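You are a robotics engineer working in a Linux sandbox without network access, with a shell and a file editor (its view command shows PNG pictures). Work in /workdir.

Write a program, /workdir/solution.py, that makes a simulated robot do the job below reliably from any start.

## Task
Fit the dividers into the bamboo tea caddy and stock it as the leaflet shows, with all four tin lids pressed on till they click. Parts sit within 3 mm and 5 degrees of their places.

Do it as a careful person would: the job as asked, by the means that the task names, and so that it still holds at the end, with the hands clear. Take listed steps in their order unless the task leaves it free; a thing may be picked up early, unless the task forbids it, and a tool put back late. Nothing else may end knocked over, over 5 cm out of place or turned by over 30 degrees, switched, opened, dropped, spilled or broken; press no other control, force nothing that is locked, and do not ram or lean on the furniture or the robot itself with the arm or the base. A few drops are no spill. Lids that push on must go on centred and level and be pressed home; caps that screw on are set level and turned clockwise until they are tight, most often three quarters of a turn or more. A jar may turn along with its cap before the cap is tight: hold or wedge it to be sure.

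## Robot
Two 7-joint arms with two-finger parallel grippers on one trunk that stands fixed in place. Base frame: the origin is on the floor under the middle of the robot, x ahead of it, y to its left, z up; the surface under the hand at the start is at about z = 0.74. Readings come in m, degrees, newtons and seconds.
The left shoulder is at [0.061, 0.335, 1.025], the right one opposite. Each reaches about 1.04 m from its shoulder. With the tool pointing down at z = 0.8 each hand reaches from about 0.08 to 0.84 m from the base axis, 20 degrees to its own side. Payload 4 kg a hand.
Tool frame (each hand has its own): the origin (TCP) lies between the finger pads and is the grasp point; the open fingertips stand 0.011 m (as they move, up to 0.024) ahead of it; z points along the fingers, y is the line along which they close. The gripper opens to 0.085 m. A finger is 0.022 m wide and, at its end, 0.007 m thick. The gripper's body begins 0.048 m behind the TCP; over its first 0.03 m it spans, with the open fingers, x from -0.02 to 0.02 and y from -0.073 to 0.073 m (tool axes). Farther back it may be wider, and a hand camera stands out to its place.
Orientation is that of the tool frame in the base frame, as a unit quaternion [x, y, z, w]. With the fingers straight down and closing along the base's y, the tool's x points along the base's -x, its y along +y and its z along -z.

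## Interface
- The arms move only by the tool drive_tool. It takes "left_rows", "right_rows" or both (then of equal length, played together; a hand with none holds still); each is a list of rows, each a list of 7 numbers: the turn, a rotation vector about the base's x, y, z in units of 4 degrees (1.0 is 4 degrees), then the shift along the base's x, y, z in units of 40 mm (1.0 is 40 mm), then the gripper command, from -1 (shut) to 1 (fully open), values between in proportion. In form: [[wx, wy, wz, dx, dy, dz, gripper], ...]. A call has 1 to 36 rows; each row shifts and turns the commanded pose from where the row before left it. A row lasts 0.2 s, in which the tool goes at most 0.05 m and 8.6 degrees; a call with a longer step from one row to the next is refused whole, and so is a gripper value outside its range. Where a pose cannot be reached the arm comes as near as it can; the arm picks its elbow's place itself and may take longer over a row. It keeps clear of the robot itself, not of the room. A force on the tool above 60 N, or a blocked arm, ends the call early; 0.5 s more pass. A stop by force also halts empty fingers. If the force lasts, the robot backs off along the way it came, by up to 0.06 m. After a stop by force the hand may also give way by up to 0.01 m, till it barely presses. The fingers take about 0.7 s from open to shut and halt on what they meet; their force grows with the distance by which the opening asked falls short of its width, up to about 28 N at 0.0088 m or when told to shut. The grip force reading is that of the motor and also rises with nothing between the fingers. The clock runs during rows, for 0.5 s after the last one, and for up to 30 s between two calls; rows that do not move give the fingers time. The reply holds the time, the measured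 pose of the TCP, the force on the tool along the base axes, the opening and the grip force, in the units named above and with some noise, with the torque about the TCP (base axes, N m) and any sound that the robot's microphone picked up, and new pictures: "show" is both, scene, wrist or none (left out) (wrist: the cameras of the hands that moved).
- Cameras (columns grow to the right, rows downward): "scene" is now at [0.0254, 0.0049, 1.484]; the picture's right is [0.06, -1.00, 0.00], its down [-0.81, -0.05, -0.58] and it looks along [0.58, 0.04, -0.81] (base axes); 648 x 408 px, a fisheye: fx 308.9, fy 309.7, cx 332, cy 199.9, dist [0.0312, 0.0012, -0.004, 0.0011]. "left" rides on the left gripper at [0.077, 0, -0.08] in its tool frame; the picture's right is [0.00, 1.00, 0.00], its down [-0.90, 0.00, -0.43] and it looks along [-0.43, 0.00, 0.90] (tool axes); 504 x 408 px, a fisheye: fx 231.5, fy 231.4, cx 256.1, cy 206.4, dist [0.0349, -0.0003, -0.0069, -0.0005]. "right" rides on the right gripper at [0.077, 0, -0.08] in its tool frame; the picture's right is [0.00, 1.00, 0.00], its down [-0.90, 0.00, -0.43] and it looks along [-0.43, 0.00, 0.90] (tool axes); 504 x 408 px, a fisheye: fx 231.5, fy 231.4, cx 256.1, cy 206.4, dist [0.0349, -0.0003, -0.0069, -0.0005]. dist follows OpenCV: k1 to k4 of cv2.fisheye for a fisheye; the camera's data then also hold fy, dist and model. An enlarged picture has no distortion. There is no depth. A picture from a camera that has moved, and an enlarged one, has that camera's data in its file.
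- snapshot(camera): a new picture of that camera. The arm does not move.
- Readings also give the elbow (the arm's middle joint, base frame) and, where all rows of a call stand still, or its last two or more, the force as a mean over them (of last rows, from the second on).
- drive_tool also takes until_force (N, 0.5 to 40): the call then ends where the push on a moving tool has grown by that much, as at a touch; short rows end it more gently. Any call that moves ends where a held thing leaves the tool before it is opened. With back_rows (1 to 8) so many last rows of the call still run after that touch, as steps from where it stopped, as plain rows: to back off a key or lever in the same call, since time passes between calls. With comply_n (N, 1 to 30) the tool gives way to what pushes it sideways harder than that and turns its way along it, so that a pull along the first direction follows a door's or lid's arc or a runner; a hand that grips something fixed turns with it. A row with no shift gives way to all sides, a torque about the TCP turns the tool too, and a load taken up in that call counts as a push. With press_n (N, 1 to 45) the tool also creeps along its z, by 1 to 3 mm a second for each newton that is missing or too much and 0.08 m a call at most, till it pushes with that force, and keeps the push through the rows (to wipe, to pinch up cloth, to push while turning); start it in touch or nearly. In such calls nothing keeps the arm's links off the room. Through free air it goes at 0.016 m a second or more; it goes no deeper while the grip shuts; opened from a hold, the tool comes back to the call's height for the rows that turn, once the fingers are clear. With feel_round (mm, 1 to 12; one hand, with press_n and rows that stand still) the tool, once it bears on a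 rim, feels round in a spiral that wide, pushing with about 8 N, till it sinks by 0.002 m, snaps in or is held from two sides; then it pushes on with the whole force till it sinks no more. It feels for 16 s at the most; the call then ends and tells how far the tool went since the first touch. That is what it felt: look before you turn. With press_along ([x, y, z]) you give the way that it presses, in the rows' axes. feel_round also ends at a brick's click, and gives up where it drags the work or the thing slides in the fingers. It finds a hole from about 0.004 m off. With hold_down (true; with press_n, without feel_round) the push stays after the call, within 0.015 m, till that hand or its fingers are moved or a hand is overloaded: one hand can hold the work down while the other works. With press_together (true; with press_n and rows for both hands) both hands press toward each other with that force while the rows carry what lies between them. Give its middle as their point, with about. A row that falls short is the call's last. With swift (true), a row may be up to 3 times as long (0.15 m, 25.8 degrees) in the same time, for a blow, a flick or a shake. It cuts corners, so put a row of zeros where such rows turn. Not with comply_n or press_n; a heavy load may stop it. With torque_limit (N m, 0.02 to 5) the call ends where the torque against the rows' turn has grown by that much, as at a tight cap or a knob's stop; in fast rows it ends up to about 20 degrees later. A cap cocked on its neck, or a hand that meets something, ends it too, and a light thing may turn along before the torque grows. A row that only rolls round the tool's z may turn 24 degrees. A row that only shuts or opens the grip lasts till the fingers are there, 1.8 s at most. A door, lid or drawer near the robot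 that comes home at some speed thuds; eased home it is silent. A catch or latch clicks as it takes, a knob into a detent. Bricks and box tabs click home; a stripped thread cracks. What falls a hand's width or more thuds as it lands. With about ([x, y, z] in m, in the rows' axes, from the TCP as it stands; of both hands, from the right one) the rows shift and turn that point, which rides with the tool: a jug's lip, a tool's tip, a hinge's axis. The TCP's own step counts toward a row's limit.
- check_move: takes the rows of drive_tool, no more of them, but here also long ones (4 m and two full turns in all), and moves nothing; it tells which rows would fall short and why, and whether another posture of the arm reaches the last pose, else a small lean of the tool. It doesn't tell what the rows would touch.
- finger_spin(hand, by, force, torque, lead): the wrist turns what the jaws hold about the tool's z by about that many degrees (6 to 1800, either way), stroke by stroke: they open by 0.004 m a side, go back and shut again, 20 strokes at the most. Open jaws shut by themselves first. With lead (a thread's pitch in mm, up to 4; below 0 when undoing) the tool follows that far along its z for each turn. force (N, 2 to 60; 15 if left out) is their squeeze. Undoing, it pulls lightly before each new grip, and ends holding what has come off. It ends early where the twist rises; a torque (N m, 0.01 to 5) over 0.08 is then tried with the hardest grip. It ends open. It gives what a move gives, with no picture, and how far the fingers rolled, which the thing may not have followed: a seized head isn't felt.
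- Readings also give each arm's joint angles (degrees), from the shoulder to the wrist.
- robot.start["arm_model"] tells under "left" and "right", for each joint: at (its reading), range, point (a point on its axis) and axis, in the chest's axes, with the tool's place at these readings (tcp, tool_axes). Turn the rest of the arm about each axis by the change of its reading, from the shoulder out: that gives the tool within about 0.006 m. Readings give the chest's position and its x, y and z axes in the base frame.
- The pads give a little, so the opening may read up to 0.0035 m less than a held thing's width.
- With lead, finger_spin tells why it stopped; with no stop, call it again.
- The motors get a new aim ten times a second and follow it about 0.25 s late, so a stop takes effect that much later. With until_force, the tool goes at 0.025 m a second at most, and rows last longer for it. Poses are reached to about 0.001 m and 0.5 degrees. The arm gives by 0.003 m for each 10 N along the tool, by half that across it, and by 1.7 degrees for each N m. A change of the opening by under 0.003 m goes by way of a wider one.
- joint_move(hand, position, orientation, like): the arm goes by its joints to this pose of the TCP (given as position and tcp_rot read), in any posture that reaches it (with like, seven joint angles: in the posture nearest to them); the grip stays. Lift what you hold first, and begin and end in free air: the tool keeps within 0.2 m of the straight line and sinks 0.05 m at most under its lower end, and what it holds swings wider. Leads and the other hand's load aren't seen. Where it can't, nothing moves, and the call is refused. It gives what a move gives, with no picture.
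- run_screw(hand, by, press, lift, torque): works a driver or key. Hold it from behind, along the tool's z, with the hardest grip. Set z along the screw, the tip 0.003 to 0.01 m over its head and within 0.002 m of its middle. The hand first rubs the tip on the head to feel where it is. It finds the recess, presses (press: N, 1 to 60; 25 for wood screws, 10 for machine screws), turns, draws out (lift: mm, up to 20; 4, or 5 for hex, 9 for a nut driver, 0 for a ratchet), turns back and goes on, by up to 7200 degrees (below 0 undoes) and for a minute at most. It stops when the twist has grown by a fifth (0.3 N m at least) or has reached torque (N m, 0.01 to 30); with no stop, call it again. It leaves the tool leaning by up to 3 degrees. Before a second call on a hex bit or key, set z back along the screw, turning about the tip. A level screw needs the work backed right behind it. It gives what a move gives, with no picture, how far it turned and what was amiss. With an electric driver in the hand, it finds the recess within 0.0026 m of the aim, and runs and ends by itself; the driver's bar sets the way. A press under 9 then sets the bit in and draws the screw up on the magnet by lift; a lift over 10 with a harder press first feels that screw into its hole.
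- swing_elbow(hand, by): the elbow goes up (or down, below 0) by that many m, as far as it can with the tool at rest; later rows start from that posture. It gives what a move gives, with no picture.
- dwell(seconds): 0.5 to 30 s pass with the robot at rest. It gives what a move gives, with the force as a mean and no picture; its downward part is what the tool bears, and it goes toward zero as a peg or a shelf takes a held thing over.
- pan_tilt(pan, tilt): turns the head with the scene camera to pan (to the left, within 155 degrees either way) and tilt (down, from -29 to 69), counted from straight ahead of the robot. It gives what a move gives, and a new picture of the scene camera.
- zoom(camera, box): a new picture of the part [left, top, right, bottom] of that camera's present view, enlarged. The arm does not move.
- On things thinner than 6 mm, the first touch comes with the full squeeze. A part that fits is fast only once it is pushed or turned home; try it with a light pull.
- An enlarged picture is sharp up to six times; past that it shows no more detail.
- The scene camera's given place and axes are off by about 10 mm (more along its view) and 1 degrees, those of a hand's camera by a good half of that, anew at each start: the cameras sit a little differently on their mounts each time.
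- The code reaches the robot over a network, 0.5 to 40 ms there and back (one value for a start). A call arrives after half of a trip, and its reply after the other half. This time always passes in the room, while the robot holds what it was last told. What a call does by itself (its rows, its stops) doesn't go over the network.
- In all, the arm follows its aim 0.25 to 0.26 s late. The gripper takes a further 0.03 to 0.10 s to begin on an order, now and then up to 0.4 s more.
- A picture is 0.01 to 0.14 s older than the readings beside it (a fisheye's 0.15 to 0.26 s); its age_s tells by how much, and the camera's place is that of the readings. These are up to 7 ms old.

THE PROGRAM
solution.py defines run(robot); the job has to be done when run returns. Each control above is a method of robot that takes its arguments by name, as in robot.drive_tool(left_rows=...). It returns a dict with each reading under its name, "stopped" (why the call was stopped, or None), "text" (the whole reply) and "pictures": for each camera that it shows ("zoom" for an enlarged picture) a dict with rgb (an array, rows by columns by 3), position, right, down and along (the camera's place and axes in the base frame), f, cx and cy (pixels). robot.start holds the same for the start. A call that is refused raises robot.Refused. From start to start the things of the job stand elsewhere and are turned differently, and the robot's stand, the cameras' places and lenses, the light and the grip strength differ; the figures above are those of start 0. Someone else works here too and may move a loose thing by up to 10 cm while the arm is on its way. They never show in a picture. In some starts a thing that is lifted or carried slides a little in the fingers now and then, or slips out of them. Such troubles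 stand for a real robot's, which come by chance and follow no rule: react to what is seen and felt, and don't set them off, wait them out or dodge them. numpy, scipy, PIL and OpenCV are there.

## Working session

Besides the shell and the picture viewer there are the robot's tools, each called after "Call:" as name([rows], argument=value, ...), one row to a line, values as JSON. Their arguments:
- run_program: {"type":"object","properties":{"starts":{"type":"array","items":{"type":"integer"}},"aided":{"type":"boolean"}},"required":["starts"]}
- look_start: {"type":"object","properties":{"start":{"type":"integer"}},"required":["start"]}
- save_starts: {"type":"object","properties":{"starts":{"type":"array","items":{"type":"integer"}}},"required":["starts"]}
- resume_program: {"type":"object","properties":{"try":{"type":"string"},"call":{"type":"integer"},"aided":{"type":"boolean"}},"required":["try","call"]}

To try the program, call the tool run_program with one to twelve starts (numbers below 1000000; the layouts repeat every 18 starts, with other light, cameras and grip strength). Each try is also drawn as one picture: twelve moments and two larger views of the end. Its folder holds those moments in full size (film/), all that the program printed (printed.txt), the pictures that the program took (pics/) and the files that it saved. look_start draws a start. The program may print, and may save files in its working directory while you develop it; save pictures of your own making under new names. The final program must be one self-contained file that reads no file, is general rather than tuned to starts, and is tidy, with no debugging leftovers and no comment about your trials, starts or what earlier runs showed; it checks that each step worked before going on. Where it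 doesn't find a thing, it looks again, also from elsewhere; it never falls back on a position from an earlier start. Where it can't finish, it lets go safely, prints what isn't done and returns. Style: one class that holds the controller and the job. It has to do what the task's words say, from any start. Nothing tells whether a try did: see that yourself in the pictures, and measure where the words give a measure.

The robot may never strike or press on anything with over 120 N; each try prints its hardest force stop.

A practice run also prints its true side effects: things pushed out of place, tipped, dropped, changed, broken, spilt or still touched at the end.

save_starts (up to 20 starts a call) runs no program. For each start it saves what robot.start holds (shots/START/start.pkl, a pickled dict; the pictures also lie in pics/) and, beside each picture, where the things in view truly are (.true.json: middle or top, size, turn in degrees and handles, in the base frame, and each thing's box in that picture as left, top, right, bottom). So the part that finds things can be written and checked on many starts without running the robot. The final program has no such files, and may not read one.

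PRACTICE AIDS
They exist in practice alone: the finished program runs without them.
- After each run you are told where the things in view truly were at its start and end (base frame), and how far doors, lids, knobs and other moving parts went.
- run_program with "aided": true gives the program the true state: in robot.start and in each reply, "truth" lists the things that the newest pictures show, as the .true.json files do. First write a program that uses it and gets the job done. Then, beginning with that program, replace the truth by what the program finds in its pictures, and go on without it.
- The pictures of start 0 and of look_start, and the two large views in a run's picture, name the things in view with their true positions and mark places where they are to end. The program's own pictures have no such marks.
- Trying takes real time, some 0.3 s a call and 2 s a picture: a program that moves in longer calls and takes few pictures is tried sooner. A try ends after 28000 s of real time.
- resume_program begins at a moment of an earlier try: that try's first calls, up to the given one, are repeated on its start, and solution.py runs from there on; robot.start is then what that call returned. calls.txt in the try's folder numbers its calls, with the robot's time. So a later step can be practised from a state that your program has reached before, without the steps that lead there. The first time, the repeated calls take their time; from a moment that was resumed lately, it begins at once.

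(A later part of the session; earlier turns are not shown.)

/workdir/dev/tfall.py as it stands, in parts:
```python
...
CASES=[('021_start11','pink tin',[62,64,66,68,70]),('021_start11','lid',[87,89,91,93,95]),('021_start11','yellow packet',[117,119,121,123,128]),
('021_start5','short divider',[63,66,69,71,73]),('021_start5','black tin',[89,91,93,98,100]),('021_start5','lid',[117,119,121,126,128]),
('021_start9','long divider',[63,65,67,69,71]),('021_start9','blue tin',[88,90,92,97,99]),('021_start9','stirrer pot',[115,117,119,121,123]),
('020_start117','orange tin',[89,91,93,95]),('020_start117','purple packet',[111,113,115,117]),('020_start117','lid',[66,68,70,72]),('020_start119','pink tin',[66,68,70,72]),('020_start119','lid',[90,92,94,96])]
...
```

```bash
cd /workdir/dev; cat >> cases.py <<'E'
CASES+=[('025_start225','blue tin',[224,226,228,233,235]),('025_start217','stirrer pot',[680,685,687,689,691]),('025_start217','stirrer pot',[721,723,725,727,729]),('025_start231','black tin',[226,228,230,232,234]),
('025_start223','long divider',[66,68,70,72,74]),('025_start226','long divider',[68,70,72,74,76]),('025_start229','short divider',[119,121,123,125,127]),('025_start217','short divider',[161,163,165,167,169]),('025_start231','yellow packet',[147,149,151,153,155]),
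('025_start225','long divider',[67,69,71,73,75]),('025_start226','pink tin',[382,384,386,388,390]),('024_start210','black tin',[190,192,194,196,198])]
E
python tfall.py 14,15,16,17,18,19,20,21,22,23,24,25 2>&1 | cut -c1-200; cat tplan.py | head -40
```

```text
14 ('025_start225', 'blue tin') False blue tin [488 -126 883 | -45 -0 0] err (array([-56.,  21., 143.]), -75.0, 180) 14s 32
      0.28 q0.29 a0.96 n5.0 blue tin/0 [549 -153 744 | -87 0 -0]
      0.25 q0.27 a0.95 n5.0 blue tin/0 [537 -153 751 | -179 1 -0]
15 ('025_start217', 'stirrer pot') False stirrer pot [814 318 875 | 1 -4 2] err (array([-66.,  10., 164.]), -99.0, 90) 15s 32
      0.21 q0.32 a0.66 n5.0 stirrer pot/0 [859 321 732 | -11 -2 -0]
      0.21 q0.27 a0.77 n5.0 stirrer pot/0 [853 318 741 | -8 -1 -0]
16 ('025_start217', 'stirrer pot') False stirrer pot/0 [851 310 739 | -9 0 0] err (array([ 0.,  0., -1.]), -99.0, 90) 16s 32
      0.24 q0.29 a0.83 n5.0 stirrer pot/0 [857 318 733 | -19 -3 0]
      0.16 q0.48 a0.50 n2.0 stirrer pot [752 621 744 | -1 -1 -31]
17 ('025_start231', 'black tin') True black tin [741 -357 741 | 0 -0 -1] err (array([-0., -0., -3.]), 34.0, 0) 14s 32
      0.37 q0.38 a0.99 n5.0 black tin [741 -357 741 | 0 -0 -1]
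      0.29 q0.33 a0.88 n5.0 black tin/0 [755 -359 740 | 1 -11 -0]
18 ('025_start223', 'long divider') True long divider/0 [580 490 756 | 2 -0 -7] err (array([-2.,  1.,  1.]), 1.0, 90) 32s 32
      flip [(np.float64(0.8), 0.5), (np.float64(0.59), 0.5)]
      0.74 q0.79 a0.94 n4.1 long divider/0 [580 490 756 | 2 -0 -7]
      0.48 q0.60 a0.80 n3.8 long divider/0 [511 488 756 | 1 -2 -6]
19 ('025_start226', 'long divider') True long divider/0 [615 532 789 | -172 -0 -5] err (array([ 0., -0.,  0.]), 7.0, 90) 35s 32
      flip [(np.float64(0.65), 0.5), (np.float64(0.48), 0.5)]
      0.59 q0.64 a0.92 n4.4 long divider/0 [615 532 789 | -172 -0 -5]
      0.38 q0.48 a0.79 n4.8 long divider/0 [684 541 788 | -173 -2 -6]
20 ('025_start229', 'short divider') True short divider [596 407 742 | 173 -0 -0] err (array([ 44., -18.,  -2.]), -90.0, 0) 17s 32
      0.73 q0.75 a0.97 n4.8 short divider [596 407 742 | 173 -0 -0]
      0.28 q0.34 a0.83 n3.9 short divider/0 [569 206 792 | 179 2 -18]
21 ('025_start217', 'short divider') True short divider/0 [597 315 751 | -174 2 -22] err (array([ 0., -1., -2.]), 91.0, 108) 17s 32
      flip [(np.float64(0.71), 0.5), (np.float64(0.5), 0.5)]
      0.64 q0.67 a0.95 n4.9 short divider/0 [597 315 751 | -174 2 -22]
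      0.37 q0.38 a0.99 n4.6 short divider [600 305 707 | 6 -2 12]
22 ('025_start231', 'yellow packet') True yellow packet/0 [770 273 749 | -43 7 6] err (array([-0., -1.,  0.]), -134.0, 95) 13s 32
      flip [(np.float64(0.74), np.float64(1.0)), (np.float64(0.74), np.float64(0.38))]
      0.74 q0.74 a1.00 n4.7 yellow packet/0 [770 273 749 | -43 7 6]
      0.39 q0.48 a0.81 n4.7 yellow packet/0 [780 259 749 | -43 5 3]
23 ('025_start225', 'long divider') True long divider [468 439 742 | 179 0 -0] err (array([-0.,  1., -2.]), 0.0, 0) 32s 32
      0.72 q0.78 a0.92 n5.0 long divider [468 439 742 | 179 0 -0]
      0.23 q0.41 a0.72 n2.3 long divider/0 [473 166 795 | 170 4 -8]
24 ('025_start226', 'pink tin') True pink tin [550 -394 740 | -0 1 -1] err (array([ 0., -0., -0.]), 65.0, 0) 13s 32
      0.64 q0.68 a0.94 n5.0 pink tin [550 -394 740 | -0 1 -1]
      0.15 q0.63 a0.32 n2.3 pink tin/0 [734 -267 728 | -0 -2 0]
25 ('024_start210', 'black tin') True black tin [546 -397 743 | 0 -1 -1] err (array([ 2.,  1., -1.]), -92.0, 0) 13s 32
      0.43 q0.45 a0.94 n5.0 black tin [546 -397 743 | 0 -1 -1]
      0.22 q0.26 a0.82 n5.0 black tin/0 [549 -402 739 | -76 -0 -0]
import sys,time,os; sys.path.insert(0,'/workdir'); os.chdir('/workdir')
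from main import *; import truth
class J(TeaCaddyJob):
    def travel(s,hand,st,alone=True): s.post=st
    def pose(s,h): return s.P
def world(s):
    j=J(NS(start={})); T=truth.truth(s)
    for t in T:
        n=t['name'].split(); name={'bamboo':'caddy','tin':'lid','stirrer':'stirrer pot'}.get(n[0],n[0]+' '+n[-1])
        F=frame([*t['centre'][:2],t['foot_top_z'][0]],t['yaw']+90*(n[0]=='short'))
        if name=='caddy': F=F@frame([-.0285,0,0])
        j.things.append(new_thing(name,F))
    j.caddy=j.things[0]; return j
if __name__=='__main__':
  for s in map(int,sys.argv[1:]):
    j=world(s); out=[]; t0=time.time()
    for name,base,place in STEPS:
        parts=[t for t in j.loose() if t.name==name]; goal=next(t for t in j.things if t.name==base).F@place
        if not parts: continue
        p=min((j.plan(t,goal) for t in parts),key=lambda p:p.cost)
        if p.cost<np.inf:
            t=p.thing; j.P=hand_frame(column(p.hand,p.put.station,.95)[-1]); j.held=NS(F=inverse(p.grasp),thing=t); G=goal@frame(yaw=p.put.turn); j.watch(OTHER[p.hand],G); j.held=None
            out.append(f"{name[:2]}:{p.hand[0]}{p.pick.station[4]:.0f}/{p.cost:.0f}w{abs(wrap(j.post[3]-yaw_of(G),180)):.0f}"+('!' if strain(OTHER[p.hand],j.post)>2 else ''))
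        else:
            t=parts[0]; a=any(j.plans(t,j.solids(t))); t.F=goal; b=any(j.plans(t,j.solids(t))); out.append(f"{name[:2]}:"+('STAGE' if a and b else 'NOPICK' if b else 'NOPUT'))
        t.F=goal; t.place=place
    print(s,' '.join(out))
```

View /workdir/tmp/a.png

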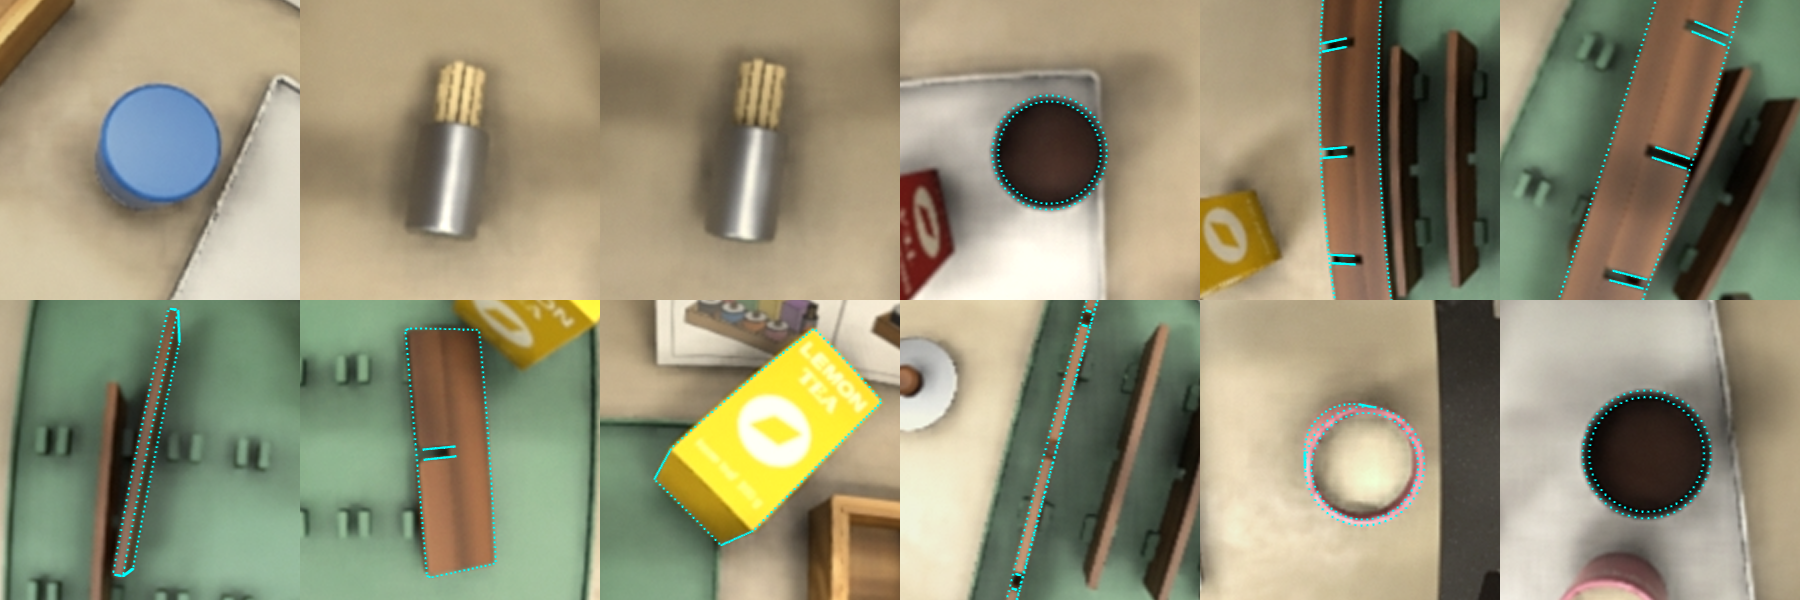

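```bash
cd /workdir; wc -l main.py; ls; ls dev; sed -n 1,420p main.py
```

```text
1525 main.py
__pycache__
col.py
core.py
dev
explore1.py
g2.py
g3.py
geo1.py
geo_leaf.py
main.py
mont.py
pics
runs
sheet.py
shots
solution.py
start0
tmp
truth.py
vis.py
__pycache__
cal.pkl
cases.py
data.py
drop.py
ed.py
leaf.pkl
show.py
stress.py
sum.sh
t1.py
t2.py
t3.py
t3b.py
t4.py
t5.py
t6.py
t7.py
tboth.py
tfall.py
thold.py
thold2.py
tinspect.py
tlabel.py
tleaf.py
tmeet.py
tplan.py
treview.py
tsurvey.py
twb.py
v1.py
v2.py
wrap.py
"""Fits the dividers into the bamboo tea caddy and stocks it as the leaflet shows.

Lengths are in metres and angles in degrees. A thing's frame lies in the middle of its
underside. A hand's frame lies at the TCP, with x toward its camera and z toward the wrist.
A station is a pose of the hand, written as [x, y, z, heading, lean, roll].
"""
from contextlib import suppress
from functools import lru_cache
from types import SimpleNamespace as NS

import cv2
import numpy as np
from scipy.ndimage import gaussian_filter1d
from scipy.optimize import least_squares
from scipy.spatial.transform import Rotation

EX, EY, UP = np.eye(3)
LIFT = np.eye(6)[2]
HALF_TURN = np.diag([-1., -1., 1., 1.])


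# ---------------------------------------------------------------- frames

def frame(position=(0, 0, 0), yaw=0., pitch=0., roll=0.):
    (cy, cp, cr), (sy, sp, sr) = (f(np.radians([yaw, pitch, roll])) for f in (np.cos, np.sin))
    x, y, z = position
    return np.array([[cy * cp, cy * sp * sr - sy * cr, cy * sp * cr + sy * sr, x],
                     [sy * cp, sy * sp * sr + cy * cr, sy * sp * cr - cy * sr, y],
                     [-sp, cp * sr, cp * cr, z], [0, 0, 0, 1]])


def nudge(step):
    """The frame for a small step: three shifts in millimetres, then a rotation vector."""
    F = frame(np.asarray(step[:3]) / 1000)
    F[:3, :3] = Rotation.from_rotvec(step[3:], degrees=True).as_matrix()
    return F


def inverse(F):
    return np.linalg.inv(F)


def apply(F, points):
    return np.asarray(points) @ F[:3, :3].T + F[:3, 3]


def yaw_of(F):
    return np.degrees(np.arctan2(F[1, 0], F[0, 0]))


def apart(F, G):
    """The level distance between two frames."""
    return np.hypot(*(F - G)[:2, 3])


def wrap(angle, period=360):
    return (angle + period / 2) % period - period / 2


def hand_frame(station):
    return frame(station[:3], station[3], -station[4], station[5])


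# ---------------------------------------------------------------- shapes
# A wire is an array of edge points, each with its place, its direction and two face normals.
# A point shows as an edge where exactly one of its two faces is turned toward the camera.

def edges(points, along, face=UP, other=-UP):
    return np.stack(np.broadcast_arrays(points, along, face, other), 1).astype(float)


def line(a, b, face=UP, other=-UP, step=.003):
    a, b = np.array(a, float), np.array(b, float)
    length = np.linalg.norm(b - a)
    n = max(1, round(length / step))
    return edges(a + np.outer((np.arange(n) + .5) / n, b - a), (b - a) / length, face, other)


def rectangle(hx, hy, z, face=None, step=.003):
    """With a face (1 up, -1 down, 0 hidden) it is where that face meets upright walls; without, it always shows."""
    corners = np.array([[hx, -hy, z], [hx, hy, z], [-hx, hy, z], [-hx, -hy, z]])
    return np.vstack([line(a, b, *((UP, -UP) if face is None else (out, face * UP)), step)
                      for a, b, out in zip(corners, np.roll(corners, -1, 0), (EX, EY, -EX, -EY))])


def circle(r, z, face=None, x=0., n=60):
    angle = np.arange(n) * 2 * np.pi / n
    out = np.c_[np.cos(angle), np.sin(angle), np.zeros(n)]
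    return edges(out * r + [x, 0, z], np.cross(UP, out), *((UP, -UP) if face is None else (out, face * UP)))


def patch(inner, outer, z, x=0.):
    return np.vstack([circle(r, z, x=x, n=16) for r in np.linspace(inner, outer, 3)])


def strip(x0, x1, hy, z):
    return np.vstack([line([x0, y, z], [x1, y, z]) for y in np.linspace(-hy, hy, 5)])


def posts(hx, hy, top, step):
    return np.vstack([line([a * hx, b * hy, 0], [a * hx, b * hy, top], a * EX, b * EY, step)
                      for a in (1, -1) for b in (1, -1)])


def flanks(r, bottom, top, step=.005):
    out = circle(1, 0, n=72)[:, 0]
    return np.vstack([line(r * (a + b) / 2 + bottom * UP, r * (a + b) / 2 + top * UP, a, b, step)
                      for a, b in zip(out, np.roll(out, 1, 0))])


def box(hx, hy, top):
    return np.vstack([rectangle(hx, hy, top, 1), rectangle(hx, hy, 0, -1), posts(hx, hy, top, .003)])


def can(r, bottom, top):
    return np.vstack([circle(r, top, 1), circle(r, bottom, -1), flanks(r, bottom, top, .003)])


def placed(wire, F):
    return np.concatenate([apply(F, wire[:, :1]), wire[:, 1:] @ F[:3, :3].T], 1)


def block(x, y, z, radius=0.):
    """A solid from its three spans; the radius rounds its upright edges."""
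    lo, hi = np.sort([x, y, z]).T
    return NS(middle=(lo + hi) / 2, half=(hi - lo) / 2, radius=radius)


def drum(r, bottom, top, x=0.):
    return block((x - r, x + r), (-r, r), (bottom, top), r)


def skin(solid, step):
    """Points all over the surface of a solid."""
    axes = [np.linspace(-h, h, int(np.ceil(2 * h / step)) + 1) for h in solid.half]
    points = np.stack(np.meshgrid(*axes), -1).reshape(-1, 3)
    points = points[np.isclose(abs(points), solid.half).any(1)]
    if solid.radius:
        points[:, :2] *= solid.radius / np.maximum(np.linalg.norm(points[:, :2], axis=1, keepdims=True), solid.radius)
    return points + solid.middle


def distance(points, F, solid):
    """How far each point lies outside a solid of a thing at F."""
    q = abs(apply(inverse(F), points) - solid.middle) - solid.half + [solid.radius, solid.radius, 0]
    side = np.hypot(*np.maximum(q[:, :2], 0).T) + np.minimum(q[:, :2].max(1), 0) - solid.radius
    return np.hypot(np.maximum(side, 0), np.maximum(q[:, 2], 0)) + np.minimum(np.maximum(side, q[:, 2]), 0)


def crowding(points, solids):
    """A cost that grows as the points come near the solids; infinite where they would touch."""
    cost = 0.
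    for F, solid in solids:
        near = points[(abs(points - apply(F, solid.middle)) < abs(F[:3, :3]) @ solid.half + .012).all(1)]
        gap = distance(near, F, solid).min() if len(near) else 1.
        if gap < .002:
            return np.inf
        cost += 3 * max(1 - gap / .012, 0) ** 2
    return cost


# ---------------------------------------------------------------- the robot

SHOULDER = {'left': np.array([.06, .33, 1.025]), 'right': np.array([.06, -.33, 1.025])}
OTHER, SIDE = {'left': 'right', 'right': 'left'}, {'left': 1, 'right': -1}
UPPER_ARM, FOREARM, HAND = .4208, .3143, .3095
REACH = .722                 # shoulder to wrist, a little short of the straight arm
POSTURE = [-50, 15, 0, 90, 0, 75, 0]
OPEN = .085
TOOL = np.diag([1., -1., -1., 1.])
HAND_BODY = [block((-.02, .02), (-.073, .073), (.05, .095)), drum(.0375, .09, .13), drum(.048, .13, .31),
             block((-.056, -.03), (-.018, .018), (.078, .125)), block((.03, .098), (-.018, .018), (.076, .12)),
             block((0, .08), (-.045, .045), (.13, .17))]


def fingertip(gap):
    """How far the fingertips stand ahead of the TCP."""
    return np.sqrt(.0575 ** 2 - (gap / 2 - .0057) ** 2) - .033


def fingers(gap):
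    """The solids of both fingers at an opening."""
    tip, inner = -fingertip(gap), gap / 2
    return [block((-x, x), (side * y0, side * y1), (z0, z1)) for side in (1, -1) for x, y0, y1, z0, z1 in (
        (.011, inner, inner + .008, tip, tip + .04), (.011, inner, inner + .014, tip + .006, tip + .045),
        (.018, inner, inner + .033, tip + .042, tip + .065), (.02, 0, inner + .033, .049, .09))]


@lru_cache
def hand_skin(*gaps):
    return np.vstack([skin(s, .008) for gap in gaps for s in fingers(gap)] + [skin(s, .016) for s in HAND_BODY])


def wrist_of(station):
    return apply(hand_frame(station), HAND * UP)


def bearing(hand, point):
    x, y, _ = point - SHOULDER[hand]
    return np.degrees(np.arctan2(y, x))


def station_of(hand, F):
    ahead = bearing(hand, apply(F, HAND * UP))
    lean, roll = np.degrees([np.arcsin(np.clip(F[2, 0], -1, 1)), np.arctan2(F[2, 1], F[2, 2])])
    return np.array([*F[:3, 3], ahead + wrap(yaw_of(F) - ahead), lean, roll])


def within_reach(hand, station):
    """The station, drawn in level toward the shoulder as far as the arm needs."""
    arm = wrist_of(station) - SHOULDER[hand]
    excess = 1 - np.sqrt(REACH ** 2 - arm[2] ** 2) / np.hypot(*arm[:2])
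    return station - np.r_[arm[:2] * max(excess, 0), 0, 0, 0, 0]


def strain(hand, station):
    """How near a station is to the limits of the arm; infinite beyond them. The hand has to droop from the forearm."""
    wrist = wrist_of(station)
    arm = wrist - SHOULDER[hand]
    length, twist = np.linalg.norm(arm), abs(station[3] - bearing(hand, wrist))
    if not .28 < length < REACH + 1e-6 or twist > 150 or wrist[0] < .22:
        return np.inf
    bend = np.arccos((FOREARM ** 2 + length ** 2 - UPPER_ARM ** 2) / (2 * FOREARM * length))
    forearm = frame(yaw=bearing(hand, wrist), pitch=np.degrees(bend - np.arcsin(arm[2] / length)))
    back, _, droop = np.degrees(np.arcsin(hand_frame(station)[:3, 2] @ forearm[:3, :3] * (1 - 1e-9)))
    if back > 20 or droop < 8:
        return np.inf
    return (twist / 150) ** 4 + max(length - .69, .38 - length, 0) / .04 + max(25 - droop, 0) / 10


def column(hand, station, top):
    """The way up from a station to a height: straight while the arm reaches, then drawn in."""
    heights = np.linspace(station[2], max(top, station[2]), int(max(top - station[2], 0) / .012) + 2)
    return [within_reach(hand, np.r_[station[:2], z, station[3:]]) for z in heights]


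def blend(a, b, t, pull=0.):
    """A station between two others. The wrist goes straight, or in a bow pulled toward the robot."""
    station = a + t * (b - a)
    station[:2] += (wrist_of(a) + t * (wrist_of(b) - wrist_of(a)) - wrist_of(station))[:2]
    station[0] -= pull * np.sin(np.pi * t)
    return station


def paced(way, step, eased=False):
    """Stations along a way, one for each row, at most a step apart."""
    way = np.array(way)
    moves = np.diff(way, axis=0)
    turns = np.hypot(moves[:, 3], moves[:, 4]) + abs(moves[:, 5])
    rows = np.maximum(np.linalg.norm(moves[:, :3], axis=1) / step, turns / 8)
    done = np.r_[0, np.cumsum(rows + 1e-9)]
    count = int(done[-1] * 1.34) + 2 if eased else int(done[-1]) + 1
    t = np.arange(1, count + 1) / count
    if eased:
        t = np.where(t < .25, 8 / 3 * t ** 2, np.where(t > .75, 1 - 8 / 3 * (1 - t) ** 2, 4 / 3 * t - 1 / 6))
    return list(np.stack([np.interp(t * done[-1], done, values) for values in way.T], 1))


# ---------------------------------------------------------------- the things
# A colour is (hue, hue tolerance, least and most saturation, least and most brightness).
# A cue is (wire, colour, sign): a level wire that lies on an edge (no colour), on that colour, or off it.

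TABLE = .74
RIM, FLOOR, PITCH, RING, LID_SEAT = .044, .008, .069, .174, .0565
BROWN, WALNUT, POWDER = (23, 12, .25, .7, .2, .68), (20, 14, .28, 1, 0, .62), (15, 14, .2, .65, .1, .5)
WHITE, STEEL, MIRROR = (0, 180, 0, .18, .72, 1), (0, 180, 0, .16, .3, 1), (0, 180, 0, .45, .1, 1)
STICKS, BAMBOO, SHADE = (40, 8, .27, .7, .1, .9), (37, 13, .35, .85, .4, 1), (0, 180, 0, 1, 0, .45)
SUGAR, CREAM = (0, 180, 0, .2, .65, 1), (45, 40, 0, .33, .65, 1)


def cue(wire, colour=None, sign=1):
    return NS(wire=wire, colour=colour, sign=sign)


def part(family, turn, height, width, depth, solids, cues, wire, squeeze=.01, offsets=(0,), play=False, marks=()):
    """A kind of part. It looks the same after its turn (0: round) and has play if its place does not centre it.

    The fingers close across its width, at one of the offsets along x, and reach down its sides by the depth.
    """
    kind = NS(family=family, turn=turn, height=height, width=width, depth=depth, solids=solids, cues=cues, wire=wire,
              squeeze=squeeze, offsets=offsets, play=play, marks=marks, fallen=[],
              leeway=np.array([3, 3, 8, 8, 8, 4 * bool(turn)]))
    kind.upright, kind.rest = kind, np.eye(4)
    return kind


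def may_lie(kind, rest, height, width, depth, **traits):
    """Adds a way in which a part lies after a fall. The rest is its usual frame in the frame of the lying part.

    Marks are cues on any face that tell the two ends apart.
    """
    points = apply(rest, np.vstack([skin(s, .004) for s in kind.solids]))
    bounds = block(*zip(points.min(0), points.max(0)))
    lying = part(kind.family, 360, height, width, depth, [bounds], squeeze=kind.squeeze, **traits)
    lying.upright, lying.rest = kind, rest
    lying.leeway[3] *= bool(kind.turn)
    kind.fallen.append(lying)
    return kind


def tin(body, powder):
    rim, rest = np.vstack([circle(.0285, .062), circle(.0255, .062)]), frame([-.031, 0, .0285], pitch=90)
    kind = part('tin', 0, .062, .057, .015, [drum(.0285, 0, .062)], play=True,
                cues=[cue(rim), cue(circle(.027, .062), body), cue(patch(.004, .014, .052), powder)],
                wire=np.vstack([rim, circle(.0285, 0, 0), flanks(.0285, 0, .062)]))
    end, lettering = placed(patch(.002, .01, .058), rest), strip(.016, .025, .016, .055)
    return may_lie(kind, rest, .057, .057, .04, wire=placed(can(.0285, 0, .062), rest),
                   cues=[cue(rectangle(.031, .0285, .0285)), cue(strip(-.025, .025, .014, .054), body),
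                         cue(rectangle(.045, .04, .0285), body, -1)],
                   marks=[cue(end, powder), cue(placed(end, HALF_TURN), powder, -1),
                          cue(lettering, body, -1), cue(placed(lettering, HALF_TURN), body)])


def packet(colour):
    half, height = .0274, .115
    top, side = rectangle(half, half, height), 2 * half
    kind = part('packet', 90, height, .056, .028, [block((-.028, .028), (-.028, .028), (0, height))],
                squeeze=.007, play=True, cues=[cue(top), cue(patch(.008, .024, height), colour)],
                wire=np.vstack([top, rectangle(half, half, 0, 0), posts(half, half, height, .005)]))
    return may_lie(kind, frame([-height / 2, 0, half], pitch=90), side, .056, .032, wire=box(height / 2, half, side),
                   cues=[cue(rectangle(height / 2, half, side)), cue(rectangle(.054, .024, side), colour)],
                   marks=[cue(circle(.0165, side, x=-.0105), colour, -1), cue(strip(.012, .019, .015, side), colour)])


def divider(half, offsets, slots, slots_up):
    def along(x0, x1, z=.044):
        return line([x0, 0, z], [x1, 0, z])

    top = rectangle(half, .0025, .044)
    cues = [cue(top), cue(along(-half, half), BROWN), cue(along(-half, half, .02), WALNUT)]
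    cues += [cue(along(side * x, side * (x + .012)), WALNUT, sign)
             for side in (1, -1) for x, sign in ((half - .014, 1), (half + .004, -1))]
    notches = [x + d for x in slots for d in (-.004, .004) if slots_up and x]
    ends = [line([x, -.0012, .044], [x, .0012, .044], step=.0004) for x in (half, -half, *notches)]
    kind = part('divider', 180, .044, .005, .022, [block((-half, half), (-.0025, .0025), (0, .044))],
                offsets=offsets, cues=cues,
                wire=np.vstack([top, rectangle(half, .0025, 0, 0), posts(half, .0025, .044, .0015), *ends]))
    slot_sides = [line([x + d, 0, .005], [x + d, .02 if slots_up else -.02, .005], step=.0008)
                  for x in slots for d in (-.0028, .0028)]
    return may_lie(kind, frame([0, -.022, .0025], roll=-90), .005, .044, .0045, offsets=(.045, -.045),
                   wire=np.vstack([box(half, .022, .005), *slot_sides]),
                   cues=[cue(rectangle(half, .022, .005)), cue(rectangle(half - .005, .016, .005), WALNUT),
                         cue(rectangle(half + .007, .03, .005), WALNUT, -1)])


def lid(family='lid', z=0.):
    """A lid with its knob, at a height: on its own, or as the top of a shut tin."""
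    top = circle(.0285, z + .0075)
    return part(family, 0, z + .023, .018, .0125, [drum(.0285, 0, z + .0075), drum(.009, z + .0075, z + .023)],
                play=True, wire=np.vstack([top, flanks(.009, z + .01, z + .021, .002)]),
                cues=[cue(top), cue(circle(.009, z + .02)), cue(patch(.002, .006, z + .02), BROWN),
                      cue(patch(.018, .025, z + .0075), STEEL)])


def loose_lid():
    """A lid, which may also lie upside down, aslant on its knob."""
    rest, wire = frame([-.003, 0, .022], pitch=147), np.vstack([circle(.023, 0), circle(.028, .0055)])
    return may_lie(lid(), rest, .035, .057, .027, wire=placed(wire, rest),
                   cues=[cue(circle(.028, .017) * [.84, 1, 1]), cue(circle(.023, .022, x=-.0036) * [.84, 1, 1]),
                         cue(patch(.002, .014, .022), MIRROR)])


def pot():
    rest = frame([-.024, 0, .02], pitch=90)
    kind = part('pot', 0, .098, .04, .056, [drum(.02, 0, .06), drum(.013, .06, .098)],
                cues=[cue(circle(.0115, .097)), cue(circle(.0195, .06)), cue(patch(.003, .011, .097), STICKS),
                      cue(patch(.002, .009, .08), STICKS), cue(circle(.0165, .06), SHADE)],
                wire=np.vstack([circle(.019, .06), circle(.0115, .097, n=30), circle(.0197, 0, 0),
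                                flanks(.0197, 0, .06)]))
    wire = np.vstack([flanks(.0197, 0, .06, .002), circle(.0197, 0, -1), circle(.0197, .06, 0),
                      flanks(.012, .064, .097, .002), circle(.012, .097, 1, n=30)])
    return may_lie(kind, rest, .04, .04, .031, wire=placed(wire, rest),
                   cues=[cue(placed(rectangle(.03, .0197, .02), frame([.006, 0, 0]))),
                         cue(strip(-.018, .03, .006, .038), STEEL), cue(strip(.042, .068, .007, .029), STICKS),
                         cue(placed(rectangle(.0185, .012, .024), frame([.0545, 0, 0])))])


def caddy():
    rim = np.vstack([rectangle(.1455, .0765, RIM, step=.004), rectangle(.1355, .0665, RIM, step=.004)])
    walls = [block((s * .1355, s * .1455), (-.0765, .0765), (0, RIM)) for s in (1, -1)]
    walls += [block((-.1455, .1455), (s * .0665, s * .0765), (0, RIM)) for s in (1, -1)]
    wood = np.vstack([rectangle(.14, .071, RIM), rectangle(.1, .03, RIM)])
    return NS(family='caddy', turn=180, wire=rim, cues=[cue(rim), cue(wood, BAMBOO)],
              ring=np.vstack([circle(.021, .023, x=RING), circle(.0257, .026, x=RING)]),
              solids=[*walls, block((-.1355, .1355), (-.0665, .0665), (0, FLOOR)), drum(.026, 0, .026, RING)])


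def leaflet():
    def across(t):
        return line([.147 * t, -.2125, .005 + .265 * t], [.147 * t, .2125, .005 + .265 * t], step=.006)

    sides = [line([0, y, .005], [.147, y, .27], step=.006) for y in (-.2125, .2125)]
    return NS(family='leaflet', turn=360, wire=np.vstack([across(0), across(1), *sides]),
              cues=[cue(across(0)), cue(across(1))] + [cue(across(t), WHITE) for t in (.3, .6, .95)],
              solids=[block((.147 * k / 8, .16), (-.215, .215), (.27 * k / 8, .27 * (k + 1) / 8)) for k in range(8)])


KINDS = {
    'caddy': caddy(), 'leaflet': leaflet(),
    'red packet': packet((0, 10, .55, 1, .4, 1)), 'green packet': packet((128, 22, .45, 1, .25, 1)),
    'yellow packet': packet((52, 12, .55, 1, .6, 1)), 'purple packet': packet((275, 22, .4, 1, .3, 1)),
    'black tin': tin((0, 180, 0, .4, 0, .3), POWDER), 'blue tin': tin((218, 16, .22, 1, .2, 1), SUGAR),
    'orange tin': tin((21, 8, .5, 1, .4, 1), POWDER), 'pink tin': tin((-8, 18, .17, .6, .5, 1), CREAM),
    'lid': loose_lid(), 'shut tin': lid('tin', LID_SEAT), 'stirrer pot': pot(),
    'long divider': divider(.139, [0], (-PITCH, 0, PITCH), slots_up=True),
    'short divider': divider(.07, [.024, -.024], [0], slots_up=False),
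}

# The leaflet's steps in their order: the part, what takes it, and where. The caddy's x points at its ring.
CELLS = PITCH * np.array([-1.5, -.5, .5, 1.5])
TINS = [f'{colour} tin' for colour in ('black', 'blue', 'orange', 'pink')]
PACKETS = [f'{colour} packet' for colour in ('red', 'green', 'yellow', 'purple')]
STEPS = [('long divider', 'caddy', frame([0, 0, FLOOR])),
         *[('short divider', 'caddy', frame([x, 0, FLOOR], 90)) for x in (-PITCH, 0, PITCH)],
         *[(name, 'caddy', frame([x, -PITCH / 2, FLOOR])) for name, x in zip(TINS, CELLS)],
         *[('lid', name, frame([0, 0, LID_SEAT])) for name in TINS],
         *[(name, 'caddy', frame([x, PITCH / 2, FLOOR])) for name, x in zip(PACKETS, CELLS)],
         ('stirrer pot', 'caddy', frame([RING, 0, FLOOR]))]
```

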